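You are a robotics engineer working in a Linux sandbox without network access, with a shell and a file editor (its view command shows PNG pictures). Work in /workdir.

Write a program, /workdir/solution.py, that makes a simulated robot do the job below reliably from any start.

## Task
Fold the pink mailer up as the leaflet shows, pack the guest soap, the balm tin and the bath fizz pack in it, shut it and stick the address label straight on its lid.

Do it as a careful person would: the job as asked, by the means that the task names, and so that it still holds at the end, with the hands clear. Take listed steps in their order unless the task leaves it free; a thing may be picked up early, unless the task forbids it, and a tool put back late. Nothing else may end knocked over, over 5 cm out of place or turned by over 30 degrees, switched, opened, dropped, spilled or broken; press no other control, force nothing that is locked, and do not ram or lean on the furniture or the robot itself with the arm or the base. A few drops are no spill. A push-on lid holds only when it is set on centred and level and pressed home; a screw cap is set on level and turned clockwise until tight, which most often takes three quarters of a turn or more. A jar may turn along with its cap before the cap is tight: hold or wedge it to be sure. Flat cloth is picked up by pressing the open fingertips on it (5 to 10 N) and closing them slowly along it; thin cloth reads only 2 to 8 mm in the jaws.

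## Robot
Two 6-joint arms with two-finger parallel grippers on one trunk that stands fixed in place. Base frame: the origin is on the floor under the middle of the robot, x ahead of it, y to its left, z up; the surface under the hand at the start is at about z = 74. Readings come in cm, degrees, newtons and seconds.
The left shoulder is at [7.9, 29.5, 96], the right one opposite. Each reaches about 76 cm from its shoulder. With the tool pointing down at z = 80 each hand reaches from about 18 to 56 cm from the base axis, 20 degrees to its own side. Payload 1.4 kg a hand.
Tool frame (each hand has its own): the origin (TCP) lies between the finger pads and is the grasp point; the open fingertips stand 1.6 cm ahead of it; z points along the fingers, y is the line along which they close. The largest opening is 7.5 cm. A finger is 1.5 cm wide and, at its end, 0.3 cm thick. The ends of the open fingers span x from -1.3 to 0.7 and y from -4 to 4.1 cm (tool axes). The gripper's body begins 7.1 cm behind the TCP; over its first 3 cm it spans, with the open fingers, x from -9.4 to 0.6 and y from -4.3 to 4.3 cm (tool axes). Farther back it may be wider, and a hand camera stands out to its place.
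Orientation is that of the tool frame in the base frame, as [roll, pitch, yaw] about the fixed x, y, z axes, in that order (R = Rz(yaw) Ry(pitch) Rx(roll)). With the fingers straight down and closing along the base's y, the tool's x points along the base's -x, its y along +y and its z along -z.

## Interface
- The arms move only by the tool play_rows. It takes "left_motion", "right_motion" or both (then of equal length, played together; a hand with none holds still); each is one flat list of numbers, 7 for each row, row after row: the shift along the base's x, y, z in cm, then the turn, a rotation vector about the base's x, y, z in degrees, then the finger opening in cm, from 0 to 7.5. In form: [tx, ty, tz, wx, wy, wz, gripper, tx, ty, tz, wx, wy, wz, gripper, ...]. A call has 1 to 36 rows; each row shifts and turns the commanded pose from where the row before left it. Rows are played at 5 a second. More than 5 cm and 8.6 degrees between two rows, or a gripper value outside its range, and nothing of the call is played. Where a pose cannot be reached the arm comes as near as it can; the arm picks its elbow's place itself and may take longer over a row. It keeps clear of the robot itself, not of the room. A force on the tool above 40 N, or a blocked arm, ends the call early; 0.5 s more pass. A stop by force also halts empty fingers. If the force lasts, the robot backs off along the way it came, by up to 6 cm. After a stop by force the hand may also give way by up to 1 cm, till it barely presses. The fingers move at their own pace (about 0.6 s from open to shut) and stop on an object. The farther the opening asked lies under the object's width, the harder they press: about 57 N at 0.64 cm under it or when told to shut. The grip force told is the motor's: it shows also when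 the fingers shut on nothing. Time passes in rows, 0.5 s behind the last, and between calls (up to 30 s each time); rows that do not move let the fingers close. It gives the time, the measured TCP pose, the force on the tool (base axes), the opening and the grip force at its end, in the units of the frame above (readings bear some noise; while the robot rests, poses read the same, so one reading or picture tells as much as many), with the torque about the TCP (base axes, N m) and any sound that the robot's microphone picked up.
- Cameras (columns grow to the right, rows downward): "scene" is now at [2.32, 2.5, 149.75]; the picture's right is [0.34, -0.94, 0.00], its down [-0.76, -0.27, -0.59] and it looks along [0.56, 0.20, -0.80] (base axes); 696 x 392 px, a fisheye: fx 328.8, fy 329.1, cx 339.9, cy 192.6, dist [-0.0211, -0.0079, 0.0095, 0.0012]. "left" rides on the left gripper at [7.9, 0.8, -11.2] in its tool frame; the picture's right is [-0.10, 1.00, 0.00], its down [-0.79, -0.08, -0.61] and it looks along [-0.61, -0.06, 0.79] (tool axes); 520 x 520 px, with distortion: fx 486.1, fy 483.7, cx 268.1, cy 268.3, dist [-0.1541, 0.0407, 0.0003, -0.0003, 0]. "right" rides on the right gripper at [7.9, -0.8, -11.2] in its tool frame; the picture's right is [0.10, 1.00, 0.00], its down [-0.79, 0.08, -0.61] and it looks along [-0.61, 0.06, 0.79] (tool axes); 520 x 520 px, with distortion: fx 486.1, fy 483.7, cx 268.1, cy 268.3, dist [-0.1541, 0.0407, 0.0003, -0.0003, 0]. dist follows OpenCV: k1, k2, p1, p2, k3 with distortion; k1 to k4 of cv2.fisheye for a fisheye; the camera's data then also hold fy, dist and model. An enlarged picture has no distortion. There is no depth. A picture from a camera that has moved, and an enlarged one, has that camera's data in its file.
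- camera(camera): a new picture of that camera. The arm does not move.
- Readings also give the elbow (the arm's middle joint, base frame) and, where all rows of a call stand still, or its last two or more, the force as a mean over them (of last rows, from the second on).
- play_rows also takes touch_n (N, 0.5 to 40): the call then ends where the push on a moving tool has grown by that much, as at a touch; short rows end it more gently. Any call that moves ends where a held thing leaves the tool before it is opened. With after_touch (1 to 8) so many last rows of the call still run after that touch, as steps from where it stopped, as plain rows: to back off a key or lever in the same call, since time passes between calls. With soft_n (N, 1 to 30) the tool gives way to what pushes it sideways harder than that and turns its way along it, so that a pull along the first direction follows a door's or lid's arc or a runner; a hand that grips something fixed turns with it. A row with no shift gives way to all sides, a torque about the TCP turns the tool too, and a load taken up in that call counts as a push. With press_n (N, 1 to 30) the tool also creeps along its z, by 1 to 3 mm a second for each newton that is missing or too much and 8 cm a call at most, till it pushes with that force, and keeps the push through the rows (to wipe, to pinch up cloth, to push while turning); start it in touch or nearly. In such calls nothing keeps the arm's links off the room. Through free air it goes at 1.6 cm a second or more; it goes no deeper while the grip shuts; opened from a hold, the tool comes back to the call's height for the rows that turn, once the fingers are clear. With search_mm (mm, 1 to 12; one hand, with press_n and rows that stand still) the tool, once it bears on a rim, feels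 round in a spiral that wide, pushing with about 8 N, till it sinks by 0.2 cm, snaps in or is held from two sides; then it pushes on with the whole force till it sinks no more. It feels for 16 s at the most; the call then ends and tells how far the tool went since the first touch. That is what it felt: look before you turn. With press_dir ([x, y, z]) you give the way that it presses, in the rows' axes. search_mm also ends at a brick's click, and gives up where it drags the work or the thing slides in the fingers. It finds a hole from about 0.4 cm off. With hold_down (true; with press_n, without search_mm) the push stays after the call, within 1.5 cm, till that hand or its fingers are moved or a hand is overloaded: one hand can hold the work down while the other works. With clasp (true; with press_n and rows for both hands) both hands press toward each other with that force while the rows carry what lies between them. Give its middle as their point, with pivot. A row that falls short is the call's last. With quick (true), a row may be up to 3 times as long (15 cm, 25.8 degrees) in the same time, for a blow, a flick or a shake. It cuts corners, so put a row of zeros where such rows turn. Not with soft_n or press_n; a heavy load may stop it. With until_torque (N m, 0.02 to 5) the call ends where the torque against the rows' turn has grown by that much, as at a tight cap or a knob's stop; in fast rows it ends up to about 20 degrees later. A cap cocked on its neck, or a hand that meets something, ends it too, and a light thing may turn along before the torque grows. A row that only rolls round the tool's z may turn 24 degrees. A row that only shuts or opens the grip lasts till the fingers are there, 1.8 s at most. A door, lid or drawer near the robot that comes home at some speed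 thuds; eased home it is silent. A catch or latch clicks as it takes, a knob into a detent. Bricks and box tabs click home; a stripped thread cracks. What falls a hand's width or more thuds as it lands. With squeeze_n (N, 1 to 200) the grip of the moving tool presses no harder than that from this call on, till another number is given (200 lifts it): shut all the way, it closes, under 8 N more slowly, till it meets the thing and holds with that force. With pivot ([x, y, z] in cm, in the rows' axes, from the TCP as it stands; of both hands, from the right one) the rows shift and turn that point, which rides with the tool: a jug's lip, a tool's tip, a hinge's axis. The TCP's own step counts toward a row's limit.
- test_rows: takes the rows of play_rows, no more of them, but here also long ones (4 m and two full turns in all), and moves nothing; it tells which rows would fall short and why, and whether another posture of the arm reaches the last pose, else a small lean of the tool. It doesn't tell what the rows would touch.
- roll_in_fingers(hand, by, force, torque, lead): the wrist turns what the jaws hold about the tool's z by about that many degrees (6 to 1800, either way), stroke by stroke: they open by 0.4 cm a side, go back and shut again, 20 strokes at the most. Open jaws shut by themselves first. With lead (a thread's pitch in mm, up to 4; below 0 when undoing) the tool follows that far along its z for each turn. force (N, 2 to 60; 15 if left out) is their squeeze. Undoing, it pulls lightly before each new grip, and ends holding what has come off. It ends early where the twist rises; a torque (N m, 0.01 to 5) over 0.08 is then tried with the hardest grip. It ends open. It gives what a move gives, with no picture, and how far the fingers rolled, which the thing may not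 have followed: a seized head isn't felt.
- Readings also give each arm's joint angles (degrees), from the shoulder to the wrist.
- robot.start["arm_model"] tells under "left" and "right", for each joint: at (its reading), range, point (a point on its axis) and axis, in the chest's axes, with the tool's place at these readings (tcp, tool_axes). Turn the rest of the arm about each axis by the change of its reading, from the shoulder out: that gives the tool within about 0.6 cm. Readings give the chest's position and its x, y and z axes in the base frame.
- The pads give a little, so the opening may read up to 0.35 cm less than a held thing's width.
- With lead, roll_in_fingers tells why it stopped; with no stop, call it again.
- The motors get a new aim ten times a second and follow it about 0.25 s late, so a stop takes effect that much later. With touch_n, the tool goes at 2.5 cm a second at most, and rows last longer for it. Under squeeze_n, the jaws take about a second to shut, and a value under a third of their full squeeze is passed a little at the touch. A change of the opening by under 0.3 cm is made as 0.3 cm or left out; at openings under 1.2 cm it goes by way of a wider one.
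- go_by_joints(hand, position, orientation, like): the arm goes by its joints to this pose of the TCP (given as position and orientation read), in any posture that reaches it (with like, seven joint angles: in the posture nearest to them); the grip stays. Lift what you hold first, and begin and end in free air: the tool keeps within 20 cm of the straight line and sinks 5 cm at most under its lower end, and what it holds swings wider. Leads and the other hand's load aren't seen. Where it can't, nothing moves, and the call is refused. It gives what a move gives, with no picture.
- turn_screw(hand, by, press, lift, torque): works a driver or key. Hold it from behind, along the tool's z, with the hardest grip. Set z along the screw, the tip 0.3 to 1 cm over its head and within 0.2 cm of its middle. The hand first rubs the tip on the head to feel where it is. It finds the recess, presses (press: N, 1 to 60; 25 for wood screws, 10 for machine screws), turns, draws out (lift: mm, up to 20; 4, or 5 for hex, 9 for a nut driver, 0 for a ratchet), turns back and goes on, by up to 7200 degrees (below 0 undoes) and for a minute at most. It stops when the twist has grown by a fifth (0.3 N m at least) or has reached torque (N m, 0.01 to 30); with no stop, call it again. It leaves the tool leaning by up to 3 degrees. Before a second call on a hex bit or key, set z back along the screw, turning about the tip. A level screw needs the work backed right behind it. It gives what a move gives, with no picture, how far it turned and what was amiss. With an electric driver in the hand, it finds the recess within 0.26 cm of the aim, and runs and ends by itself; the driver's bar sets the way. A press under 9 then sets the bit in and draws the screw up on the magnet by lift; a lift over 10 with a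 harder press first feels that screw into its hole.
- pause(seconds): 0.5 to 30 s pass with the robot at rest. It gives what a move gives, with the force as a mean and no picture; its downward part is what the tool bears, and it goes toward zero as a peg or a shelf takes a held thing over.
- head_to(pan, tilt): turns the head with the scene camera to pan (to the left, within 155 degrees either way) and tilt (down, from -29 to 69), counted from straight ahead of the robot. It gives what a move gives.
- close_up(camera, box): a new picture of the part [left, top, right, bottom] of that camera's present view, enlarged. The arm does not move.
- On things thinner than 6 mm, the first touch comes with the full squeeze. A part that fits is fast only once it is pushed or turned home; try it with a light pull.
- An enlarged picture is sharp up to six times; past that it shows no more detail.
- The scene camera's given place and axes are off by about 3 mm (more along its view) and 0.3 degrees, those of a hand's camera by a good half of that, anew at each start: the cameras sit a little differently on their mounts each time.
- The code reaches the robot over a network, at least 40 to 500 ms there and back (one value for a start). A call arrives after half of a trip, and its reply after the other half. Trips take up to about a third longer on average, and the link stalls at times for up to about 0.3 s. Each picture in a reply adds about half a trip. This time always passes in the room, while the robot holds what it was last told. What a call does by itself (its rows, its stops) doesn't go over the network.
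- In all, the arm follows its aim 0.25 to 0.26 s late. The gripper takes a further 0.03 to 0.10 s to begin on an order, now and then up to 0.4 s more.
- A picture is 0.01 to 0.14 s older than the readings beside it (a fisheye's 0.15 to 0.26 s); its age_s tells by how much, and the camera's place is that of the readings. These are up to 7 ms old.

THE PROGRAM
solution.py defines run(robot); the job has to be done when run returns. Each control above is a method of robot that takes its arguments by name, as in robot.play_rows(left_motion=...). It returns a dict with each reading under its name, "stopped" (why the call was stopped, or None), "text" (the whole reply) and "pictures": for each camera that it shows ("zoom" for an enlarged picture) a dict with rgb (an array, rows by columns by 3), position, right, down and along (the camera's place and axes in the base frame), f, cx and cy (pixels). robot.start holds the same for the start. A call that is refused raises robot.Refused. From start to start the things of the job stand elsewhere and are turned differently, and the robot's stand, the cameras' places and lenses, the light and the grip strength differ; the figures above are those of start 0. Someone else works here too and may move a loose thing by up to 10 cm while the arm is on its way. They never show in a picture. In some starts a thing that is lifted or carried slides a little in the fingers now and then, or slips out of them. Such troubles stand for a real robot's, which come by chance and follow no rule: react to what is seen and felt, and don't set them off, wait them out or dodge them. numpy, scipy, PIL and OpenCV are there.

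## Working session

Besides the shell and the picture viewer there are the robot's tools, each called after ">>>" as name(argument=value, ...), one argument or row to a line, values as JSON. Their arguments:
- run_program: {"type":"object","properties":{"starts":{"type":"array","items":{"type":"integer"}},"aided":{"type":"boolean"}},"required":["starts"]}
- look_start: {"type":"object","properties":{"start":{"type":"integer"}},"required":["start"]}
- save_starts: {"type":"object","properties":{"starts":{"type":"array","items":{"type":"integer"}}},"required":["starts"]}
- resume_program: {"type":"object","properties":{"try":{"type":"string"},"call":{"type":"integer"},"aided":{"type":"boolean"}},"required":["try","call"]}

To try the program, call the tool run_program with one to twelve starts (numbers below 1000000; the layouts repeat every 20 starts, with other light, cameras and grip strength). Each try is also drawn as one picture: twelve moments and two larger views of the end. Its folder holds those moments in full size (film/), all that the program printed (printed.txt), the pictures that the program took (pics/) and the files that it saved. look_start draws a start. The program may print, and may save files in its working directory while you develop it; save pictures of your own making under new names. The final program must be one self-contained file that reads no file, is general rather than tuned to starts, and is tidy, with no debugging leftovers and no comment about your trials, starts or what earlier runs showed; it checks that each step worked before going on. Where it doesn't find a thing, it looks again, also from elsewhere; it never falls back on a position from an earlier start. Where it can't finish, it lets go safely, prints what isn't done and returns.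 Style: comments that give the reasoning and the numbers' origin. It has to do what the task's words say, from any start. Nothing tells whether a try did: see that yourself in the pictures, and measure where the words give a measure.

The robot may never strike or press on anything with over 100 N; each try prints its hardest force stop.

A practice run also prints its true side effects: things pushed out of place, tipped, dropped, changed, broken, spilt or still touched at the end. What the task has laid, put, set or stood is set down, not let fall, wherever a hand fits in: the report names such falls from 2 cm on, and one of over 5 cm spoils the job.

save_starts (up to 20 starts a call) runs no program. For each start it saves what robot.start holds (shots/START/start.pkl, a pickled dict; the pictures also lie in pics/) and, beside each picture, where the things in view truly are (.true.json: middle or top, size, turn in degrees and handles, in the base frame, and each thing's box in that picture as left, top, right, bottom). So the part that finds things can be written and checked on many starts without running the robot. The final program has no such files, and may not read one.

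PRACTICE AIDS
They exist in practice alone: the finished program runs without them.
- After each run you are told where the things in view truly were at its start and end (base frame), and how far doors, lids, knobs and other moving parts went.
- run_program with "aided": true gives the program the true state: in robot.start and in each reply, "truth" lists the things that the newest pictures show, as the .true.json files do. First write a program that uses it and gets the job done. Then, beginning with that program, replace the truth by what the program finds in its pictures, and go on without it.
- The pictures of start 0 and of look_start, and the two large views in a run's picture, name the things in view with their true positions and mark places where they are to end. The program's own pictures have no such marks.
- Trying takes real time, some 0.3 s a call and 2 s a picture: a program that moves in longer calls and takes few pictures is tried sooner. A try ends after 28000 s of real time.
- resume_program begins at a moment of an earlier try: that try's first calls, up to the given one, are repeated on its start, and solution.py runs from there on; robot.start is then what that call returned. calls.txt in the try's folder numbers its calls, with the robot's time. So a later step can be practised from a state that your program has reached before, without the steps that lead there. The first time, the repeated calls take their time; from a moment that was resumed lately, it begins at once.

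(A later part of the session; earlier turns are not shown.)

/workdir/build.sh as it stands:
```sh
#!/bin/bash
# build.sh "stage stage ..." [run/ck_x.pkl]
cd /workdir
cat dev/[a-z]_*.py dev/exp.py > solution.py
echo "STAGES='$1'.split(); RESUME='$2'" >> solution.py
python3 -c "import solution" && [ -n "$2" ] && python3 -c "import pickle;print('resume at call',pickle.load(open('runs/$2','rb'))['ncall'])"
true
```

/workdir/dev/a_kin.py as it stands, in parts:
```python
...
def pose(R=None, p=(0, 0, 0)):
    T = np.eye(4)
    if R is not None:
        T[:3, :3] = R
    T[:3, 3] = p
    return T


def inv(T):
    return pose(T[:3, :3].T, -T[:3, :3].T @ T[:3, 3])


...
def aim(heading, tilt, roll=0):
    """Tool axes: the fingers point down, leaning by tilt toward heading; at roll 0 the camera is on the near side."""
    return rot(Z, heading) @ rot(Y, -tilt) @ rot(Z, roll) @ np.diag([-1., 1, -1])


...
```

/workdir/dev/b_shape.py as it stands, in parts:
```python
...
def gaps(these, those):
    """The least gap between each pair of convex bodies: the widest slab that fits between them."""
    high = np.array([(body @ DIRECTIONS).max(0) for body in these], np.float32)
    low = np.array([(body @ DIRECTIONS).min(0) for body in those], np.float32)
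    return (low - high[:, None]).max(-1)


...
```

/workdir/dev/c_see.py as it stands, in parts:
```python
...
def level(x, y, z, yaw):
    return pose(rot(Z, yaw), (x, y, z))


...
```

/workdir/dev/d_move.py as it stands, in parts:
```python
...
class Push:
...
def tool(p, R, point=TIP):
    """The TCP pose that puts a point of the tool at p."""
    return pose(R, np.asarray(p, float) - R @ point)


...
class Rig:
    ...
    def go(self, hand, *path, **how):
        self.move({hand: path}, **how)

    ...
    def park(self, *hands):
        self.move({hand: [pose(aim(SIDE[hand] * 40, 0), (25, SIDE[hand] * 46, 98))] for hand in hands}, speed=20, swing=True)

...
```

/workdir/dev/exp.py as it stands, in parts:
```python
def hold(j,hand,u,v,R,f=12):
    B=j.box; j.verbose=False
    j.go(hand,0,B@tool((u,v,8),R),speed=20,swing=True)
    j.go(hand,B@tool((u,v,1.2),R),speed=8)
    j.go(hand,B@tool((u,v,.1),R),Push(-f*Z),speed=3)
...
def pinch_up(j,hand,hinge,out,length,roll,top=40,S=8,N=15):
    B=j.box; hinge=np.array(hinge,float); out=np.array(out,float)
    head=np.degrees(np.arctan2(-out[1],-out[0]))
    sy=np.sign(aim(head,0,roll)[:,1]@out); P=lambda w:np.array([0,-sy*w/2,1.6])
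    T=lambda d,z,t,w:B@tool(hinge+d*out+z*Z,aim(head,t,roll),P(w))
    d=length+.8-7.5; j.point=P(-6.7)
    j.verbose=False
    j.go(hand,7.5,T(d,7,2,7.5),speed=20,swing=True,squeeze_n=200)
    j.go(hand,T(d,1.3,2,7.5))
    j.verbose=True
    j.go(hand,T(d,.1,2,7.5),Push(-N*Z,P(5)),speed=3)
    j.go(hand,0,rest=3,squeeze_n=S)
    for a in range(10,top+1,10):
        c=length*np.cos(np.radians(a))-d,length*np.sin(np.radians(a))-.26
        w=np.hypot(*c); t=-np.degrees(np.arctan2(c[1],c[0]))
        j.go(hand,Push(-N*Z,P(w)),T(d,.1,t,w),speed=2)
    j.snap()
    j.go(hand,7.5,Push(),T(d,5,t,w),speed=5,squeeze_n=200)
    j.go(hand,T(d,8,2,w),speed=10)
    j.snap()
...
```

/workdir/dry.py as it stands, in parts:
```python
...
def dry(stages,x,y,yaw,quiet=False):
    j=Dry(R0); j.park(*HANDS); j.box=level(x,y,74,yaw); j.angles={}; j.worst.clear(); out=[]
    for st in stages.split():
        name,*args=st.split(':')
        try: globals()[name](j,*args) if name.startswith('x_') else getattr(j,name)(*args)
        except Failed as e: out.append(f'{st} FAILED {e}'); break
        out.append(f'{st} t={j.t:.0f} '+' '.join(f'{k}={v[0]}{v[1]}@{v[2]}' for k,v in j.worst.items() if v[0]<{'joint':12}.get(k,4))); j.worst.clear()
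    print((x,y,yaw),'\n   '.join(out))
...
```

>>> resume_program(
  try="009_start5",
  call=31,
  aided=true,
)

```text
start 5: the program ran to its end; ended at 179 s after 37 calls; force stops 0; side effects: none; picture: runs/020_start5/film.png
truly, at the start (base frame, cm): pink mailer middle [40.2, -1.0, 74.1], turned -87.0 degrees; guest soap middle [48.1, 23.7, 75.9], turned -64.0 degrees; pink mailer inside top [40.6, -1.0, 74.3], turned -87.0 degrees; balm tin middle [55.1, 27.2, 75.8], turned -64.0 degrees; bath fizz pack middle [62.1, 30.6, 76.0], turned -64.0 degrees; pink mailer right front ear middle [32.6, -12.3, 74.1], turned to -0.0 degrees (shut 90.0, open 0.0); pink mailer front wall middle [32.0, -1.4, 74.1], turned to 0.0 degrees (shut 90.0, open 0.0); pink mailer right outer wall middle [40.7, -12.5, 74.1], turned to -0.0 degrees (shut 90.0, open 0.0); pink mailer right wall top middle [40.9, -15.5, 74.1], turned to 0.0 degrees (shut 90.0, open 0.0); pink mailer right inner wall middle [41.0, -18.4, 74.1], turned to 0.0 degrees (shut 90.0, open 0.0); pink mailer left front ear middle [31.6, 9.6, 74.1], turned to -0.0 degrees (shut 90.0, open 0.0); pink mailer right back ear middle [48.9, -11.6, 74.1], turned to 0.0 degrees (shut 90.0, open 0.0); pink mailer left outer wall middle [39.7, 10.5, 74.1], turned to -0.0 degrees (shut 90.0, open 0.0); pink mailer back wall middle [48.5, -0.7, 74.1], turned to -0.0 degrees (shut 90.0, open 0.0); pink mailer left wall top middle [39.6, 13.5, 74.1], turned to 0.0 degrees (shut 90.0, open 0.0); pink mailer left inner wall middle [39.5, 16.4, 74.1], turned to 0.0 degrees (shut 90.0, open 0.0)
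truly, at the end (base frame, cm): pink mailer middle [40.2, -1.7, 74.2], turned -89.0 degrees; guest soap middle [48.1, 23.7, 75.9], turned -64.0 degrees; pink mailer inside top [40.6, -1.7, 74.3], turned -89.0 degrees; balm tin middle [55.1, 27.2, 75.8], turned -64.0 degrees; bath fizz pack middle [62.1, 30.6, 76.0], turned -64.0 degrees; pink mailer right front ear middle [32.1, -12.8, 74.2], turned to 0.0 degrees (shut 90.0, open 0.0); pink mailer front wall middle [31.9, -1.8, 74.2], turned to 0.3 degrees (shut 90.0, open 0.0); pink mailer right outer wall middle [40.3, -13.2, 74.2], turned to 0.0 degrees (shut 90.0, open 0.0); pink mailer right wall top middle [40.3, -16.2, 74.2], turned to 1.2 degrees (shut 90.0, open 0.0); pink mailer right inner wall middle [40.4, -19.2, 74.3], turned to 1.1 degrees (shut 90.0, open 0.0); pink mailer right back ear middle [48.5, -12.6, 74.2], turned to 0.0 degrees (shut 90.0, open 0.0); pink mailer back wall middle [48.5, -1.6, 74.2], turned to -0.0 degrees (shut 90.0, open 0.0); pink mailer left front ear middle [31.9, 9.1, 74.2], turned to -0.0 degrees (shut 90.0, open 0.0); pink mailer left outer wall middle [40.0, 9.8, 74.2], turned to 0.1 degrees (shut 90.0, open 0.0); pink mailer left wall top middle [40.0, 12.7, 74.2], turned to 0.0 degrees (shut 90.0, open 0.0); pink mailer left back ear middle [48.2, 9.3, 74.2], turned to 0.0 degrees (shut 90.0, open 0.0)
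truly, parts that move: pink mailer right front ear turns from 90 (shut) to 0 (open) degrees: -0 at the start, -0 to -0 on the way, 0 at the end; pink mailer front wall turns from 90 (shut) to 0 (open) degrees: 0 at the start, 0 to 0.3 on the way, 0.3 at the end; pink mailer right outer wall turns from 90 (shut) to 0 (open) degrees: -0 at the start, -0.1 to -0 on the way, 0 at the end; pink mailer right wall top turns from 90 (shut) to 0 (open) degrees: 0 at the start, 0 to 1.4 on the way, 1.2 at the end; pink mailer right inner wall turns from 90 (shut) to 0 (open) degrees: 0 at the start, 0 to 1.1 on the way, 1.1 at the end; pink mailer left front ear turns from 90 (shut) to 0 (open) degrees: -0 at the start, -0 to -0 on the way, -0 at the end; pink mailer right back ear turns from 90 (shut) to 0 (open) degrees: 0 at the start, 0 to 0 on the way, 0 at the end; pink mailer left outer wall turns from 90 (shut) to 0 (open) degrees: -0 at the start, -0 to 0.1 on the way, 0.1 at the end
```

```bash
cd /workdir && ./L 6 3 400
```

```text
runs/020_start5
34 r[ -0.3 -20.4 -0.2] e[-0.3 0. -0.1] w7.5 box[-0.4 0.2 0.1] 0/0
35 r[ -0.3 -20.4 -0.2] e[-0.3 0. -0.1] w7.3 box[-0.4 0.1 0.2] 0/0
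36 r[ -0.4 -19.5 0.5] e[-0.4 0.4 -0.3] w5.8 box[-0.3 -0. 0.2] -1/0 Ri=1 Rt=1
37 r[ -0.2 -17.8 0.8] e[-0.2 1.9 -1. ] w1.0 box[-0.1 -0.5 0.2] -1/0 Ri=1 Rt=1
38 r[ -0.2 -17.4 1.2] e[-0.2 2. -1.4] w0.0 box[-0.1 -0.9 0.2] -1/0 Ri=1 Rt=1
39 r[ -0.2 -17.1 1.7] e[-0.2 1.8 -1.8] w0.0 box[-0.1 -0.9 0.2] -1/0 Ri=1 Rt=1
40 r[ -0.2 -16.7 2.1] e[-0.2 1.5 -2.1] w0.0 box[-0.1 -0.9 0.2] -1/0 Ri=1 Rt=1
41 snap 058 box[-0.1 -0.9 0.2] -1/0 Ri=1 Rt=1
42 r[ 0.2 -18.5 9.1] e[ 0.2 -0.2 -0.1] w7.5 box[-0. -0.7 0.1] -1/0 Ri=1 Rt=1
43 r[ -0. -19.9 7.7] e[-0. -0.1 -0. ] w7.5 box[-0. -0.7 0.1] -1/0 Ri=1 Rt=1
44 snap 062 box[-0. -0.7 0.1] -1/0 Ri=1 Rt=1
== x_side done: call 44 t 118.2 {'hands': (42.4, [15, 15], 42), 'trunk': (14.7, [1], 32), 'table': (2.9, [4], 42), 'joint': (5.2, [3], 42)}
47 r[ 11.1 -10.8 -0. ] e[ 0. -0. 0.1] w7.5 box[-0. -0.7 0.2] -1/0 Ri=1 Rt=1
48 r[ 11.6 -10.8 -0. ] e[ 0.5 -0. 0.1] w6.3 box[-0. -0.7 0.2] -1/0 Ri=1 Rt=1
49 r[ 10.4 -10.8 0.5] e[-0.2 -0. -0.2] w3.7 box[ 0.1 -0.7 0.2] -1/0 Ri=1 Rt=1
50 r[ 8.7 -11. 0.6] e[-1.7 -0.2 -1. ] w0.0 box[ 0.3 -0.7 0.2] -2/0 Ri=1 Rt=1
51 r[ 8.6 -11. 1. ] e[-1.6 -0.2 -1.4] w0.0 box[ 0.3 -0.7 0.2] -2/0 Ri=1 Rt=1
52 r[ 8.2 -10.9 1.4] e[-1.5 -0.1 -1.8] w0.0 box[ 0.3 -0.7 0.2] -2/0 Ri=1 Rt=1
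53 snap 074 box[ 0.3 -0.7 0.2] -2/0 Ri=1 Rt=1
54 r[ 10.1 -11.4 8.4] e[ 0.4 -0.6 0.3] w7.5 box[ 0.2 -0.7 0.2] -2/0 Ri=1 Rt=1
55 r[ 10.6 -10.7 8.1] e[0.2 0.1 0.3] w7.5 box[ 0.2 -0.7 0.2] -2/0 Ri=1 Rt=1
56 snap 077 box[ 0.2 -0.7 0.2] -2/0 Ri=1 Rt=1
== x_back done: call 56 t 149.0 {'hands': (41.6, [15, 15], 52), 'trunk': (17.7, [9], 45), 'table': (4.1, [4], 54), 'joint': (18.3, [3], 55)}
59 r[-11.9 -6.2 -0.1] e[-0.4 -0.2 0.1] w7.5 box[ 0.2 -0.7 0.1] -2/0 Ri=1 Rt=1
60 r[-11.8 -6.2 -0.1] e[-0.3 -0.2 0. ] w7.2 box[ 0.1 -0.7 0.2] -2/0 Ri=1 Rt=1
61 r[-10.6 -6.1 0.6] e[ 0.4 -0.1 -0.1] w4.1 box[-0.1 -0.6 0.2] -2/0 Ri=1 Rt=1
62 r[-9. -5.8 0.8] e[ 1.7 0.2 -0.9] w0.0 box[-0.5 -0.5 0.2] -2/0 Ri=1 Rt=1
63 r[-8.8 -5.8 1.3] e[ 1.6 0.2 -1.3] w0.0 box[-0.5 -0.5 0.2] -2/0 Ri=1 Rt=1
64 r[-8.6 -5.8 1.7] e[ 1.4 0.2 -1.7] w0.0 box[-0.5 -0.5 0.2] -2/0 Ri=1 Rt=1
65 snap 089 box[-0.5 -0.5 0.2] -2/0 Ri=1 Rt=1
66 r[-9.6 -5.5 7.8] e[ 0.4 0.5 -0.6] w7.5 box[-0.4 -0.5 0.2] -2/0 Ri=1 Rt=1
67 r[-10.9 -6. 7.8] e[-0.1 -0. -0. ] w7.5 box[-0.4 -0.5 0.2] -2/0 Ri=1 Rt=1
68 snap 092 box[-0.4 -0.5 0.2] -2/0 Ri=1 Rt=1
== x_front done: call 68 t 177.8 {'hands': (35.3, [15, 12], 57), 'trunk': (10.4, [4], 58), 'table': (3.9, [5], 66), 'joint': (0.4, [3], 66)}
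```

```bash
cd /workdir && python3 - <<'EOF'
s=open('dev/exp.py').read()
s=s.replace("""    j.go(hand,T(d,.1,2,7.5),Push(-N*Z,P(5)),speed=3)
    j.go(hand,0,rest=3,squeeze_n=S)
""","""    j.go(hand,T(d,.1,2,7.5),Push(-12*Z,P(4)),speed=3)
    j.go(hand,0,rest=3,squeeze_n=8)
    j.go(hand,Push(-N*Z,P(6.5)),squeeze_n=S)
""")
open('dev/exp.py','w').write(s)
EOF
./build.sh "x_side x_back x_front" 009_start5/ck_calibrate.pkl
```

```text
resume at call 31
```

>>> resume_program(
  try="009_start5",
  call=31,
  aided=true,
)

```text
start 5: the program ran to its end; ended at 181 s after 40 calls; force stops 0; side effects: none; picture: runs/021_start5/film.png
truly, at the start (base frame, cm): pink mailer middle [40.2, -1.0, 74.1], turned -87.0 degrees; guest soap middle [48.1, 23.7, 75.9], turned -64.0 degrees; pink mailer inside top [40.6, -1.0, 74.3], turned -87.0 degrees; balm tin middle [55.1, 27.2, 75.8], turned -64.0 degrees; bath fizz pack middle [62.1, 30.6, 76.0], turned -64.0 degrees; pink mailer right front ear middle [32.6, -12.3, 74.1], turned to -0.0 degrees (shut 90.0, open 0.0); pink mailer front wall middle [32.0, -1.4, 74.1], turned to 0.0 degrees (shut 90.0, open 0.0); pink mailer right outer wall middle [40.7, -12.5, 74.1], turned to -0.0 degrees (shut 90.0, open 0.0); pink mailer right wall top middle [40.9, -15.5, 74.1], turned to 0.0 degrees (shut 90.0, open 0.0); pink mailer right inner wall middle [41.0, -18.4, 74.1], turned to 0.0 degrees (shut 90.0, open 0.0); pink mailer left front ear middle [31.6, 9.6, 74.1], turned to -0.0 degrees (shut 90.0, open 0.0); pink mailer right back ear middle [48.9, -11.6, 74.1], turned to 0.0 degrees (shut 90.0, open 0.0); pink mailer left outer wall middle [39.7, 10.5, 74.1], turned to -0.0 degrees (shut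 90.0, open 0.0); pink mailer back wall middle [48.5, -0.7, 74.1], turned to -0.0 degrees (shut 90.0, open 0.0); pink mailer left wall top middle [39.6, 13.5, 74.1], turned to 0.0 degrees (shut 90.0, open 0.0); pink mailer left inner wall middle [39.5, 16.4, 74.1], turned to 0.0 degrees (shut 90.0, open 0.0)
truly, at the end (base frame, cm): pink mailer middle [40.5, -1.8, 74.2], turned -88.0 degrees; guest soap middle [48.1, 23.7, 75.9], turned -64.0 degrees; pink mailer inside top [40.9, -1.8, 74.3], turned -88.0 degrees; balm tin middle [55.1, 27.2, 75.8], turned -64.0 degrees; bath fizz pack middle [62.1, 30.6, 76.0], turned -64.0 degrees; pink mailer front wall middle [32.3, -2.0, 74.5], turned to 7.5 degrees (shut 90.0, open 0.0); pink mailer right front ear middle [32.7, -13.0, 74.5], turned to 0.0 degrees (shut 90.0, open 0.0); pink mailer right outer wall middle [40.8, -13.3, 74.2], turned to 0.1 degrees (shut 90.0, open 0.0); pink mailer right wall top middle [40.9, -16.3, 74.2], turned to 0.8 degrees (shut 90.0, open 0.0); pink mailer right inner wall middle [41.0, -19.2, 74.2], turned to -0.4 degrees (shut 90.0, open 0.0); pink mailer left front ear middle [32.1, 8.9, 74.5], turned to 0.0 degrees (shut 90.0, open 0.0); pink mailer right back ear middle [49.0, -12.6, 74.2], turned to 0.0 degrees (shut 90.0, open 0.0); pink mailer back wall middle [48.8, -1.6, 74.2], turned to -0.0 degrees (shut 90.0, open 0.0); pink mailer left outer wall middle [40.2, 9.7, 74.2], turned to 0.2 degrees (shut 90.0, open 0.0); pink mailer left wall top middle [40.1, 12.7, 74.2], turned to 0.0 degrees (shut 90.0, open 0.0); pink mailer left back ear middle [48.4, 9.4, 74.2], turned to 0.0 degrees (shut 90.0, open 0.0)
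truly, parts that move: pink mailer right front ear turns from 90 (shut) to 0 (open) degrees: -0 at the start, -0 to -0 on the way, 0 at the end; pink mailer front wall turns from 90 (shut) to 0 (open) degrees: 0 at the start, 0 to 26.7 on the way, 7.5 at the end; pink mailer right outer wall turns from 90 (shut) to 0 (open) degrees: -0 at the start, -0.1 to 0.1 on the way, 0.1 at the end; pink mailer right wall top turns from 90 (shut) to 0 (open) degrees: 0 at the start, 0 to 9.2 on the way, 0.8 at the end; pink mailer right inner wall turns from 90 (shut) to 0 (open) degrees: 0 at the start, -0.4 to 10.1 on the way, -0.4 at the end; pink mailer left front ear turns from 90 (shut) to 0 (open) degrees: -0 at the start, -0 to -0 on the way, 0 at the end; pink mailer right back ear turns from 90 (shut) to 0 (open) degrees: 0 at the start, 0 to 8.9 on the way, 0 at the end; pink mailer left outer wall turns from 90 (shut) to 0 (open) degrees: -0 at the start, -0 to 0.2 on the way, 0.2 at the end
```

```bash
cd /workdir && ./L 6 3 400
```

```text
runs/021_start5
34 r[ -0.3 -20.3 -0.1] e[-0.3 0.1 0. ] w7.5 box[-0.4 0.2 0.1] 0/0
35 r[ -0.3 -20.3 -0.1] e[-0.3 0.1 0. ] w6.8 box[-0.4 -0. 0.2] 0/0
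36 r[ -0.3 -20.4 -0.2] e[-0.3 0. -0.1] w6.8 box[-0.4 -0. 0.2] 0/0
37 r[ -0.3 -20.1 0.7] e[-0.3 -0.2 -0.1] w6.8 box[-0.4 -0. 0.2] 0/0 Ri=5 Rt=5
38 r[ -0.3 -20. 1.7] e[-0.3 -0.2 -0. ] w6.5 box[-0.4 -0. 0.2] 0/0 Ri=10 Rt=9
39 r[ -0.2 -18.3 1.7] e[-0.2 1.1 -0.9] w2.2 box[-0.2 -0.4 0.2] -1/0
40 r[ -0.1 -17.4 1.7] e[-0.1 1.5 -1.7] w0.0 box[-0.2 -0.8 0.2] 0/0
41 r[ -0.2 -17. 2.2] e[-0.2 1.3 -2.1] w0.0 box[-0.2 -0.8 0.2] 0/0
42 snap 059 box[-0.2 -0.8 0.2] 0/0
43 r[ 0.3 -18.6 9. ] e[ 0.3 -0.3 -0.1] w7.5 box[-0.2 -0.7 0.2] -1/0 Rt=1
44 r[ -0. -19.9 7.6] e[-0. -0.2 -0.1] w7.5 box[-0.2 -0.7 0.2] -1/0 Rt=1
45 snap 063 box[-0.2 -0.7 0.2] -1/0 Rt=1
== x_side done: call 45 t 115.1 {'hands': (42.4, [15, 15], 43), 'trunk': (14.7, [1], 32), 'table': (2.9, [4], 43), 'joint': (5.2, [3], 43)}
48 r[ 11.1 -10.8 -0.1] e[-0. -0. 0.1] w7.5 box[-0.1 -0.7 0.2] -1/0 Rt=1
49 r[ 10.9 -10.8 -0.1] e[-0.2 0. 0. ] w6.6 box[-0. -0.6 0.2] 0/0 Rt=1
50 r[ 10.8 -10.8 -0.3] e[-0.3 -0. -0.1] w6.6 box[-0. -0.6 0.2] 0/0 Rt=1
51 r[ 10.7 -10.7 0.7] e[ 0. 0.1 -0.1] w6.5 box[-0. -0.6 0.2] 0/0 B=9 RBe=9 Rt=1
52 r[ 9.4 -10.9 1.1] e[-1. -0.1 -0.5] w3.8 box[ 0.2 -0.6 0.2] 0/0 Rt=1
53 r[ 7.9 -11. 0.9] e[-2.3 -0.2 -1.5] w0.0 box[ 0.6 -0.7 0.2] 0/0 Rt=1
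54 r[ 7.6 -11. 1.4] e[-2.1 -0.2 -1.8] w0.0 box[ 0.6 -0.7 0.2] 0/0 Rt=1
55 snap 076 box[ 0.6 -0.7 0.2] 0/0 Rt=1
56 r[ 10. -11.2 8.4] e[ 0.3 -0.4 0.3] w7.5 box[ 0.5 -0.7 0.2] 0/0 Rt=1
57 r[ 10.6 -10.6 8. ] e[0.2 0.2 0.2] w7.5 box[ 0.5 -0.7 0.2] 0/0 Rt=1
58 snap 080 box[ 0.5 -0.7 0.2] 0/0 Rt=1
== x_back done: call 58 t 147.9 {'hands': (41.6, [15, 15], 54), 'trunk': (17.7, [9], 46), 'table': (4.1, [4], 56), 'joint': (18.3, [3], 57)}
61 r[-11.8 -6.1 0. ] e[-0.4 -0.1 0.2] w7.5 box[ 0.5 -0.7 0.2] 0/0 Rt=1
62 r[-11.5 -6. -0. ] e[-0. -0. 0.1] w5.3 box[ 0.1 -0.6 0.2] -1/0 Rt=1
63 r[-11.6 -6.1 -0.1] e[-0.1 -0.1 0.1] w5.3 box[ 0.1 -0.6 0.2] -1/0 Rt=1
64 r[-11.5 -6. 0.8] e[-0.5 -0. 0. ] w5.3 box[ 0.1 -0.6 0.2] -1/0 F=9 Rt=1
65 r[-11.3 -6. 1.7] e[-0.5 -0. -0. ] w5.3 box[ 0.1 -0.6 0.1] -1/0 F=18 Rt=1
66 r[-10.9 -6. 2.5] e[-0.4 -0. -0.1] w5.2 box[ 0.1 -0.6 0.1] -1/0 F=27 Rt=1
67 r[-9.3 -5.7 1.9] e[ 0.6 0.3 -1.5] w0.0 box[-0.4 -0.5 0.2] -2/0 F=7 Rt=1
68 snap 093 box[-0.4 -0.5 0.2] -2/0 F=7 Rt=1
69 r[-9.8 -5.3 7.9] e[ 0.2 0.7 -0.4] w7.5 box[-0.1 -0.6 0.2] -1/0 F=8 Rt=1
70 r[-11. -6.1 7.8] e[-0.2 -0.1 0.1] w7.5 box[-0.1 -0.6 0.2] -1/0 F=8 Rt=1
71 snap 096 box[-0.1 -0.6 0.2] -1/0 F=8 Rt=1
== x_front done: call 71 t 179.9 {'hands': (35.3, [15, 12], 59), 'trunk': (10.4, [4], 60), 'table': (3.9, [5], 69), 'joint': (0.4, [3], 69)}
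```

```bash
cd /workdir && python3 - <<'EOF'
s=open('dev/exp.py').read()
s=s.replace("""    for a in range(10,top+1,10):
        c=""","""    path=[]
    for a in range(10,top+1,10):
        c=""")
s=s.replace("""        j.go(hand,Push(-N*Z,P(w)),T(d,.1,t,w),speed=2)
""","""        path.append(T(d,.1,t,w))
    j.go(hand,*path,speed=5)
""")
s+='''
def x_front(j): pinch_up(j,'right',(-5.65,-6,0),-X,5.4,90,top=40,S=14,N=22)
def x_side(j): pinch_up(j,'right',(0,-14.5,0),-Y,5.5,-90,top=50,S=14,N=22)
def x_lside(j): j.park('right'); pinch_up(j,'left',(0,14.5,0),Y,5.5,90,top=50,S=7,N=15); j.park('left')
def x_back(j): pinch_up(j,'right',(5.65,-10.4,0),X,5.05,-90,S=14,N=22)
'''
open('dev/exp.py','w').write(s)
EOF
./build.sh "x_lside x_side x_back x_front" 009_start5/ck_calibrate.pkl
```

```text
resume at call 31
```

>>> resume_program(
  try="009_start5",
  call=31,
  aided=true,
)

```text
start 5: the program ran to its end; ended at 101 s after 9 calls; force stops 0; side effects: gift box left roll is still touched; picture: runs/022_start5/film.png
truly, at the start (base frame, cm): pink mailer middle [40.2, -1.0, 74.1], turned -87.0 degrees; guest soap middle [48.1, 23.7, 75.9], turned -64.0 degrees; pink mailer inside top [40.6, -1.0, 74.3], turned -87.0 degrees; balm tin middle [55.1, 27.2, 75.8], turned -64.0 degrees; bath fizz pack middle [62.1, 30.6, 76.0], turned -64.0 degrees; pink mailer right front ear middle [32.6, -12.3, 74.1], turned to -0.0 degrees (shut 90.0, open 0.0); pink mailer front wall middle [32.0, -1.4, 74.1], turned to 0.0 degrees (shut 90.0, open 0.0); pink mailer right outer wall middle [40.7, -12.5, 74.1], turned to -0.0 degrees (shut 90.0, open 0.0); pink mailer right wall top middle [40.9, -15.5, 74.1], turned to 0.0 degrees (shut 90.0,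 open 0.0); pink mailer right inner wall middle [41.0, -18.4, 74.1], turned to 0.0 degrees (shut 90.0, open 0.0); pink mailer left front ear middle [31.6, 9.6, 74.1], turned to -0.0 degrees (shut 90.0, open 0.0); pink mailer right back ear middle [48.9, -11.6, 74.1], turned to 0.0 degrees (shut 90.0, open 0.0); pink mailer left outer wall middle [39.7, 10.5, 74.1], turned to -0.0 degrees (shut 90.0, open 0.0); pink mailer back wall middle [48.5, -0.7, 74.1], turned to -0.0 degrees (shut 90.0, open 0.0); pink mailer left wall top middle [39.6, 13.5, 74.1], turned to 0.0 degrees (shut 90.0, open 0.0); pink mailer left inner wall middle [39.5, 16.4, 74.1], turned to 0.0 degrees (shut 90.0, open 0.0)
truly, at the end (base frame, cm): pink mailer middle [40.4, -1.2, 74.2], turned -88.0 degrees; pink mailer inside top [40.8, -1.1, 74.3], turned -88.0 degrees; bath fizz pack middle [62.1, 30.6, 76.0], turned -64.0 degrees; address label middle [48.3, -43.4, 81.5], turned -80.0 degrees; pink mailer left wall top middle [39.8, 13.3, 74.1], turned to 0.2 degrees (shut 90.0, open 0.0); pink mailer left inner wall middle [39.6, 16.2, 74.6], turned to 9.5 degrees (shut 90.0, open 0.0); pink mailer left outer wall middle [39.9, 10.3, 74.2], turned to -0.1 degrees (shut 90.0, open 0.0); pink mailer left front ear middle [31.7, 9.5, 74.2], turned to 0.1 degrees (shut 90.0, open 0.0); pink mailer front wall middle [32.1, -1.5, 74.2], turned to 0.0 degrees (shut 90.0, open 0.0); pink mailer back wall middle [48.7, -0.8, 74.2], turned to -0.0 degrees (shut 90.0, open 0.0); gift board middle [55.1, 27.2, 74.4], turned -64.0 degrees; pink mailer lid middle [56.8, -0.5, 74.2], turned to 0.0 degrees (shut 90.0, open 0.0); pink mailer right outer wall middle [40.9, -12.6, 74.2], turned to 0.0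 degrees (shut 90.0, open 0.0); pink mailer right front ear middle [32.7, -12.5, 74.2], turned to 0.0 degrees (shut 90.0, open 0.0); pink mailer right back ear middle [49.0, -11.8, 74.2], turned to 0.0 degrees (shut 90.0, open 0.0); pink mailer tuck flap middle [64.6, -0.1, 74.2], turned to 0.0 degrees (shut 90.0, open 0.0)
truly, parts that move: pink mailer right front ear turns from 90 (shut) to 0 (open) degrees: -0 at the start, -0 to -0 on the way, 0 at the end; pink mailer front wall turns from 90 (shut) to 0 (open) degrees: 0 at the start, 0 to 0 on the way, 0 at the end; pink mailer right outer wall turns from 90 (shut) to 0 (open) degrees: -0 at the start, -0 to -0 on the way, 0 at the end; pink mailer right wall top turns from 90 (shut) to 0 (open) degrees: 0 at the start, 0 to 0 on the way, 0 at the end; pink mailer right inner wall turns from 90 (shut) to 0 (open) degrees: 0 at the start, 0 to 0 on the way, 0 at the end; pink mailer left front ear turns from 90 (shut) to 0 (open) degrees: -0 at the start, -0 to 0.1 on the way, 0.1 at the end; pink mailer right back ear turns from 90 (shut) to 0 (open) degrees: 0 at the start, 0 to 0 on the way, 0 at the end; pink mailer left outer wall turns from 90 (shut) to 0 (open) degrees: -0 at the start, -0.1 to -0 on the way, -0.1 at the end
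```

```bash
cd /workdir && ./L 8 4 340 | grep -v snap
```

```text
runs/022_start5
35 l[-0.3 20.3 -0.2] e[-0.3 -0.1 -0. ] w7.5 box[-0.4 0.2 0.1] 0/0
36 l[-0.3 20.4 -0.1] e[-0.3 0. -0. ] w6.6 box[-0.4 0.4 0.1] -1/0
37 l[-0.3 20.5 -0.2] e[-0.3 0.1 -0. ] w6.6 box[-0.4 0.4 0.2] -1/0
38 l[-0.3 18.6 4. ] e[-0.3 0.4 -0.2] w5.0 box[-0.3 -0.1 0.2] 0/0 Li=10
^^^^^^^^^^^^^^^
  File "solution.py", line 682, in pinch_up
    j.go(hand,7.5,Push(),T(d,5,t,w),speed=5,squeeze_n=200)
    ~~~~^^^^^^^^^^^^^^^^^^^^^^^^^^^^^^^^^^^^^^^^^^^^^^^^^^
  File "solution.py", line 461, in go
    self.move({hand: path}, **how)
    ~~~~~~~~~^^^^^^^^^^^^^^^^^^^^^
  File "solution.py", line 440, in move
    steps = {hand: self.sampled(hand, path, speed, swing) for hand, path in paths.items()}
                   ~~~~~~~~~~~~^^^^^^^^^^^^^^^^^^^^^^^^^^
  File "solution.py", line 425, in sampled
    raise Failed(f"the {hand} hand cannot reach {goal[:3, 3].round(1)} {end.round()}")
<run_path>.Failed: the left hand cannot reach [39.9 13.5 82.2] [-35.  65.  51.  91.  31. -45.]
```

```bash
cd /workdir && cp pics/m.png pics/m2.png; python3 - <<'EOF'
s=open('dev/exp.py').read()
s=s.replace("T(d,5,t,w)","T(d,3.5,t*.7,w)")
open('dev/exp.py','w').write(s)
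EOF
./build.sh "x_side x_back x_front" 009_start5/ck_calibrate.pkl
```

```text
resume at call 31
```

>>> resume_program(
  try="009_start5",
  call=31,
  aided=true,
)

```text
start 5: the program ran to its end; ended at 148 s after 30 calls; force stops 0; side effects: none; picture: runs/023_start5/film.png
truly, at the start (base frame, cm): pink mailer middle [40.2, -1.0, 74.1], turned -87.0 degrees; guest soap middle [48.1, 23.7, 75.9], turned -64.0 degrees; pink mailer inside top [40.6, -1.0, 74.3], turned -87.0 degrees; balm tin middle [55.1, 27.2, 75.8], turned -64.0 degrees; bath fizz pack middle [62.1, 30.6, 76.0], turned -64.0 degrees; pink mailer right front ear middle [32.6, -12.3, 74.1], turned to -0.0 degrees (shut 90.0, open 0.0); pink mailer front wall middle [32.0, -1.4, 74.1], turned to 0.0 degrees (shut 90.0, open 0.0); pink mailer right outer wall middle [40.7, -12.5, 74.1], turned to -0.0 degrees (shut 90.0, open 0.0); pink mailer right wall top middle [40.9, -15.5, 74.1], turned to 0.0 degrees (shut 90.0, open 0.0); pink mailer right inner wall middle [41.0, -18.4, 74.1], turned to 0.0 degrees (shut 90.0, open 0.0); pink mailer left front ear middle [31.6, 9.6, 74.1], turned to -0.0 degrees (shut 90.0, open 0.0); pink mailer right back ear middle [48.9, -11.6, 74.1], turned to 0.0 degrees (shut 90.0, open 0.0); pink mailer left outer wall middle [39.7, 10.5, 74.1], turned to -0.0 degrees (shut 90.0, open 0.0); pink mailer back wall middle [48.5, -0.7, 74.1], turned to -0.0 degrees (shut 90.0, open 0.0); pink mailer left wall top middle [39.6, 13.5, 74.1], turned to 0.0 degrees (shut 90.0, open 0.0); pink mailer left inner wall middle [39.5, 16.4, 74.1], turned to 0.0 degrees (shut 90.0, open 0.0)
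truly, at the end (base frame, cm): pink mailer middle [40.3, -0.2, 74.1], turned -88.0 degrees; guest soap middle [48.1, 23.7, 75.9], turned -64.0 degrees; balm tin middle [55.1, 27.2, 75.8], turned -64.0 degrees; bath fizz pack middle [62.1, 30.6, 76.0], turned -64.0 degrees; pink mailer right front ear middle [32.6, -11.5, 74.8], turned to 1.3 degrees (shut 90.0, open 0.0); pink mailer front wall middle [32.1, -0.5, 74.8], turned to 14.1 degrees (shut 90.0, open 0.0); pink mailer right outer wall middle [40.7, -11.7, 74.2], turned to 0.0 degrees (shut 90.0, open 0.0); pink mailer right wall top middle [40.8, -14.7, 74.2], turned to 0.3 degrees (shut 90.0, open 0.0); pink mailer right inner wall middle [40.9, -17.5, 75.0], turned to 18.3 degrees (shut 90.0, open 0.0); pink mailer right back ear middle [48.8, -10.9, 74.6], turned to 5.5 degrees (shut 90.0, open 0.0); pink mailer back wall middle [48.6, 0.1, 74.4], turned to 5.4 degrees (shut 90.0, open 0.0); pink mailer left front ear middle [31.8, 10.4, 74.8], turned to 0.0 degrees (shut 90.0, open 0.0); pink mailer left outer wall middle [39.8, 11.3, 74.2], turned to 0.1 degrees (shut 90.0, open 0.0); pink mailer left wall top middle [39.7, 14.2, 74.2], turned to -0.1 degrees (shut 90.0, open 0.0); pink mailer left back ear middle [48.0, 11.0, 74.4], turned to -0.0 degrees (shut 90.0, open 0.0); pink mailer lid middle [56.7, 0.4, 75.0], turned to -1.3 degrees (shut 90.0, open 0.0)
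truly, parts that move: pink mailer right front ear turns from 90 (shut) to 0 (open) degrees: -0 at the start, -0 to 1.3 on the way, 1.3 at the end; pink mailer front wall turns from 90 (shut) to 0 (open) degrees: 0 at the start, 0 to 14.1 on the way, 14.1 at the end; pink mailer right outer wall turns from 90 (shut) to 0 (open) degrees: -0 at the start, -0.1 to -0 on the way, 0 at the end; pink mailer right wall top turns from 90 (shut) to 0 (open) degrees: 0 at the start, -0.2 to 6 on the way, 0.3 at the end; pink mailer right inner wall turns from 90 (shut) to 0 (open) degrees: 0 at the start, -0.4 to 43.6 on the way, 18.3 at the end; pink mailer left front ear turns from 90 (shut) to 0 (open) degrees: -0 at the start, -0 to -0 on the way, 0 at the end; pink mailer right back ear turns from 90 (shut) to 0 (open) degrees: 0 at the start, 0 to 5.5 on the way, 5.5 at the end; pink mailer left outer wall turns from 90 (shut) to 0 (open) degrees: -0 at the start, -0 to 0.1 on the way, 0.1 at the end
```

```bash
cd /workdir && ./L 6 3 440 | grep -v snap
```

```text
runs/023_start5
34 r[ -0.3 -20.3 -0.1] e[-0.3 0.1 0. ] w7.5 box[-0.4 0.2 0.1] 0/0
35 r[ -0.3 -20.3 -0.1] e[-0.3 0. 0. ] w6.8 box[-0.4 -0. 0.2] 0/0
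36 r[ -0.3 -20.4 -0.2] e[-0.3 -0.1 -0.1] w6.6 box[-0.4 -0. 0.2] 0/0
37 r[ -0.3 -18.5 4.1] e[-0.3 -0.2 -0.1] w5.3 box[-0.3 0.3 0.2] -1/0 Ri=42 Rt=6
39 r[ -0.1 -19. 6.5] e[-0.1 -0. 0. ] w7.5 box[-0.2 0.9 0.2] -1/0 Ri=18
40 r[ 0. -19.8 7.8] e[ 0. -0.1 0.1] w7.5 box[-0.2 0.9 0.2] -1/0 Ri=18
== x_side done: call 41 t 103.3 {'hands': (42.6, [15, 15], 37), 'trunk': (14.7, [1], 32), 'table': (2.9, [4], 39), 'joint': (12.1, [3], 39)}
44 r[ 11. -10.4 -0.1] e[-0.1 -0. 0. ] w7.5 box[-0.2 0.9 0.2] -1/0 Ri=18
45 r[ 10.9 -10.4 -0.1] e[-0.2 0. 0.1] w6.3 box[0.1 0.9 0.2] -1/0 Ri=18
46 r[ 10.9 -10.3 -0.2] e[-0.2 0.1 -0.1] w6.2 box[0.1 0.9 0.2] -1/0 Ri=18
47 r[ 9.6 -10.5 2.7] e[-0.1 -0.1 -0.5] w4.6 box[-0.1 1. 0.2] -1/0 B=5 Lid=-1 RBe=6 RFe=1 Ri=18
49 r[ 10.1 -10.2 5.7] e[-0. 0.2 -0. ] w7.5 box[-0.2 1. 0.2] -1/0 B=5 Lid=-1 RBe=6 RFe=1 Ri=18
50 r[ 10.5 -10.2 8. ] e[0. 0.2 0.2] w7.5 box[-0.2 1. 0.2] -1/0 B=5 Lid=-1 RBe=6 RFe=1 Ri=18
== x_back done: call 51 t 126.9 {'hands': (41.3, [15, 15], 47), 'trunk': (17.7, [9], 42), 'table': (4.1, [4], 49), 'joint': (17.8, [3], 50)}
54 r[-11.8 -6. 0. ] e[-0.4 -0. 0.2] w7.5 box[-0.2 1. 0.1] -1/0 B=5 RBe=6 RFe=1 Ri=18
55 r[-11.6 -6. 0. ] e[-0.1 0. 0.2] w6.3 box[-0.4 1. 0.1] -1/0 B=5 RBe=6 RFe=1 Ri=18
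56 r[-11.7 -6. -0.1] e[-0.3 0. 0.1] w6.2 box[-0.4 1. 0.1] -1/0 B=5 RBe=6 RFe=1 Ri=18
57 r[-10.4 -5.9 3.2] e[-0.5 0.1 -0.2] w4.7 box[-0.2 1. 0.2] -1/0 B=5 F=14 RBe=6 RFe=1 Ri=18
59 r[-10.6 -6. 5.7] e[-0.2 -0. -0.2] w7.5 box[-0.2 1. 0.1] -1/0 B=5 F=14 RBe=6 RFe=1 Ri=18
60 r[-10.9 -5.9 7.7] e[-0. 0.1 -0. ] w7.5 box[-0.2 1. 0.1] -1/0 B=5 F=14 RBe=6 RFe=1 Ri=18
== x_front done: call 61 t 147.8 {'hands': (35.3, [15, 12], 52), 'trunk': (10.4, [4], 53), 'table': (3.9, [5], 59), 'joint': (7.7, [3], 59)}
```

View /workdir/pics/m.png

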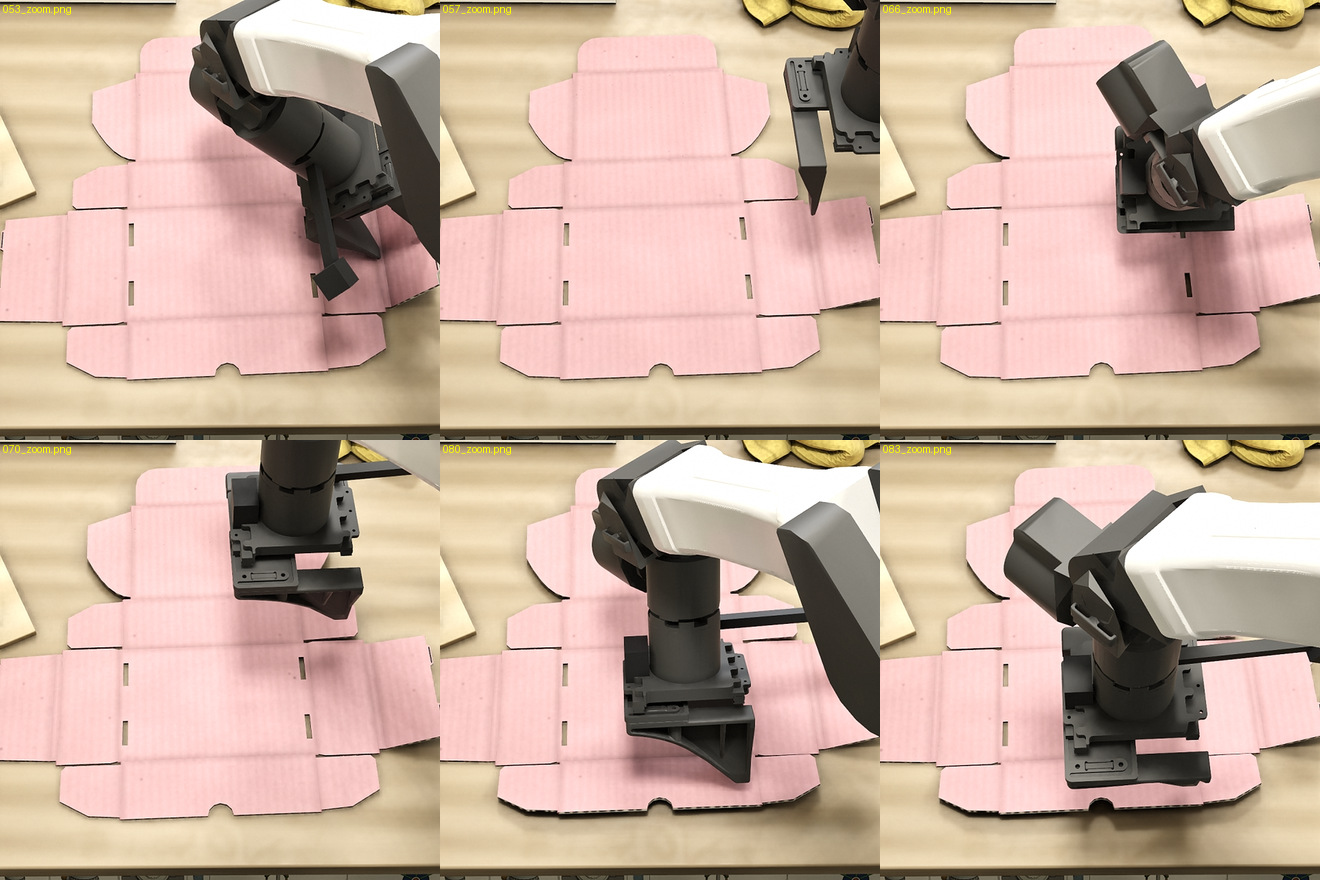

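```bash
cd /workdir
cat >> dev/exp.py <<'EOF'
def x_ear(j):
    j.snap=lambda *a:None
    pinch_up(j,'left',(7.7,8.48,0),Y,5.3,90,top=40,S=14,N=22)
    m=j.truth.get('pink mailer')
    if m: j.box=level(*m['centre'][:2],j.table,m['yaw']+90)@inv(j.first)@j.box if 0 else pose(p=np.r_[np.subtract(m['centre'][:2],j.first[:2]),0])@j.box
    j.go('left',j.box@tool((7,17,9),aim(-90,30,90)),speed=15)
    hold(j,'right',7.7,-3,aim(90,25,-90))
    sweep(j,'left',(7.7,8.48,0),Y,5.3,aim(-90,42,90),(90,170))
    del j.snap
def x_first(j): j.first=j.truth['pink mailer']['centre'] if j.truth else None
EOF
sed -i "s/j.call('pause',seconds=30); j.show(tag='pause')/pass/" dev/exp.py
python3 dry.py "x_ear" 34 -7.5 -2 33 1.5 -5 38 -2 -8 35 -3 -12;  ./build.sh "calibrate x_first x_ear"
```

```text
(34.0, -7.5, -2.0) x_ear FAILED the left hand cannot reach [42.   1.7 76.8] [-41.  86.  14.  94.  17. -41.]Traceback (most recent call last):
  File "/workdir/dry.py", line 26, in <module>
    for k in range(0,len(a),3): dry(sys.argv[1],*a[k:k+3])
                                ~~~^^^^^^^^^^^^^^^^^^^^^^^
  File "/workdir/dry.py", line 20, in dry
    try: globals()[name](j,*args) if name.startswith('x_') else getattr(j,name)(*args)
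         ~~~~~~~~~~~~~~~^^^^^^^^^
  File "<string>", line 703, in x_ear
NameError: name 'sweep' is not defined
```

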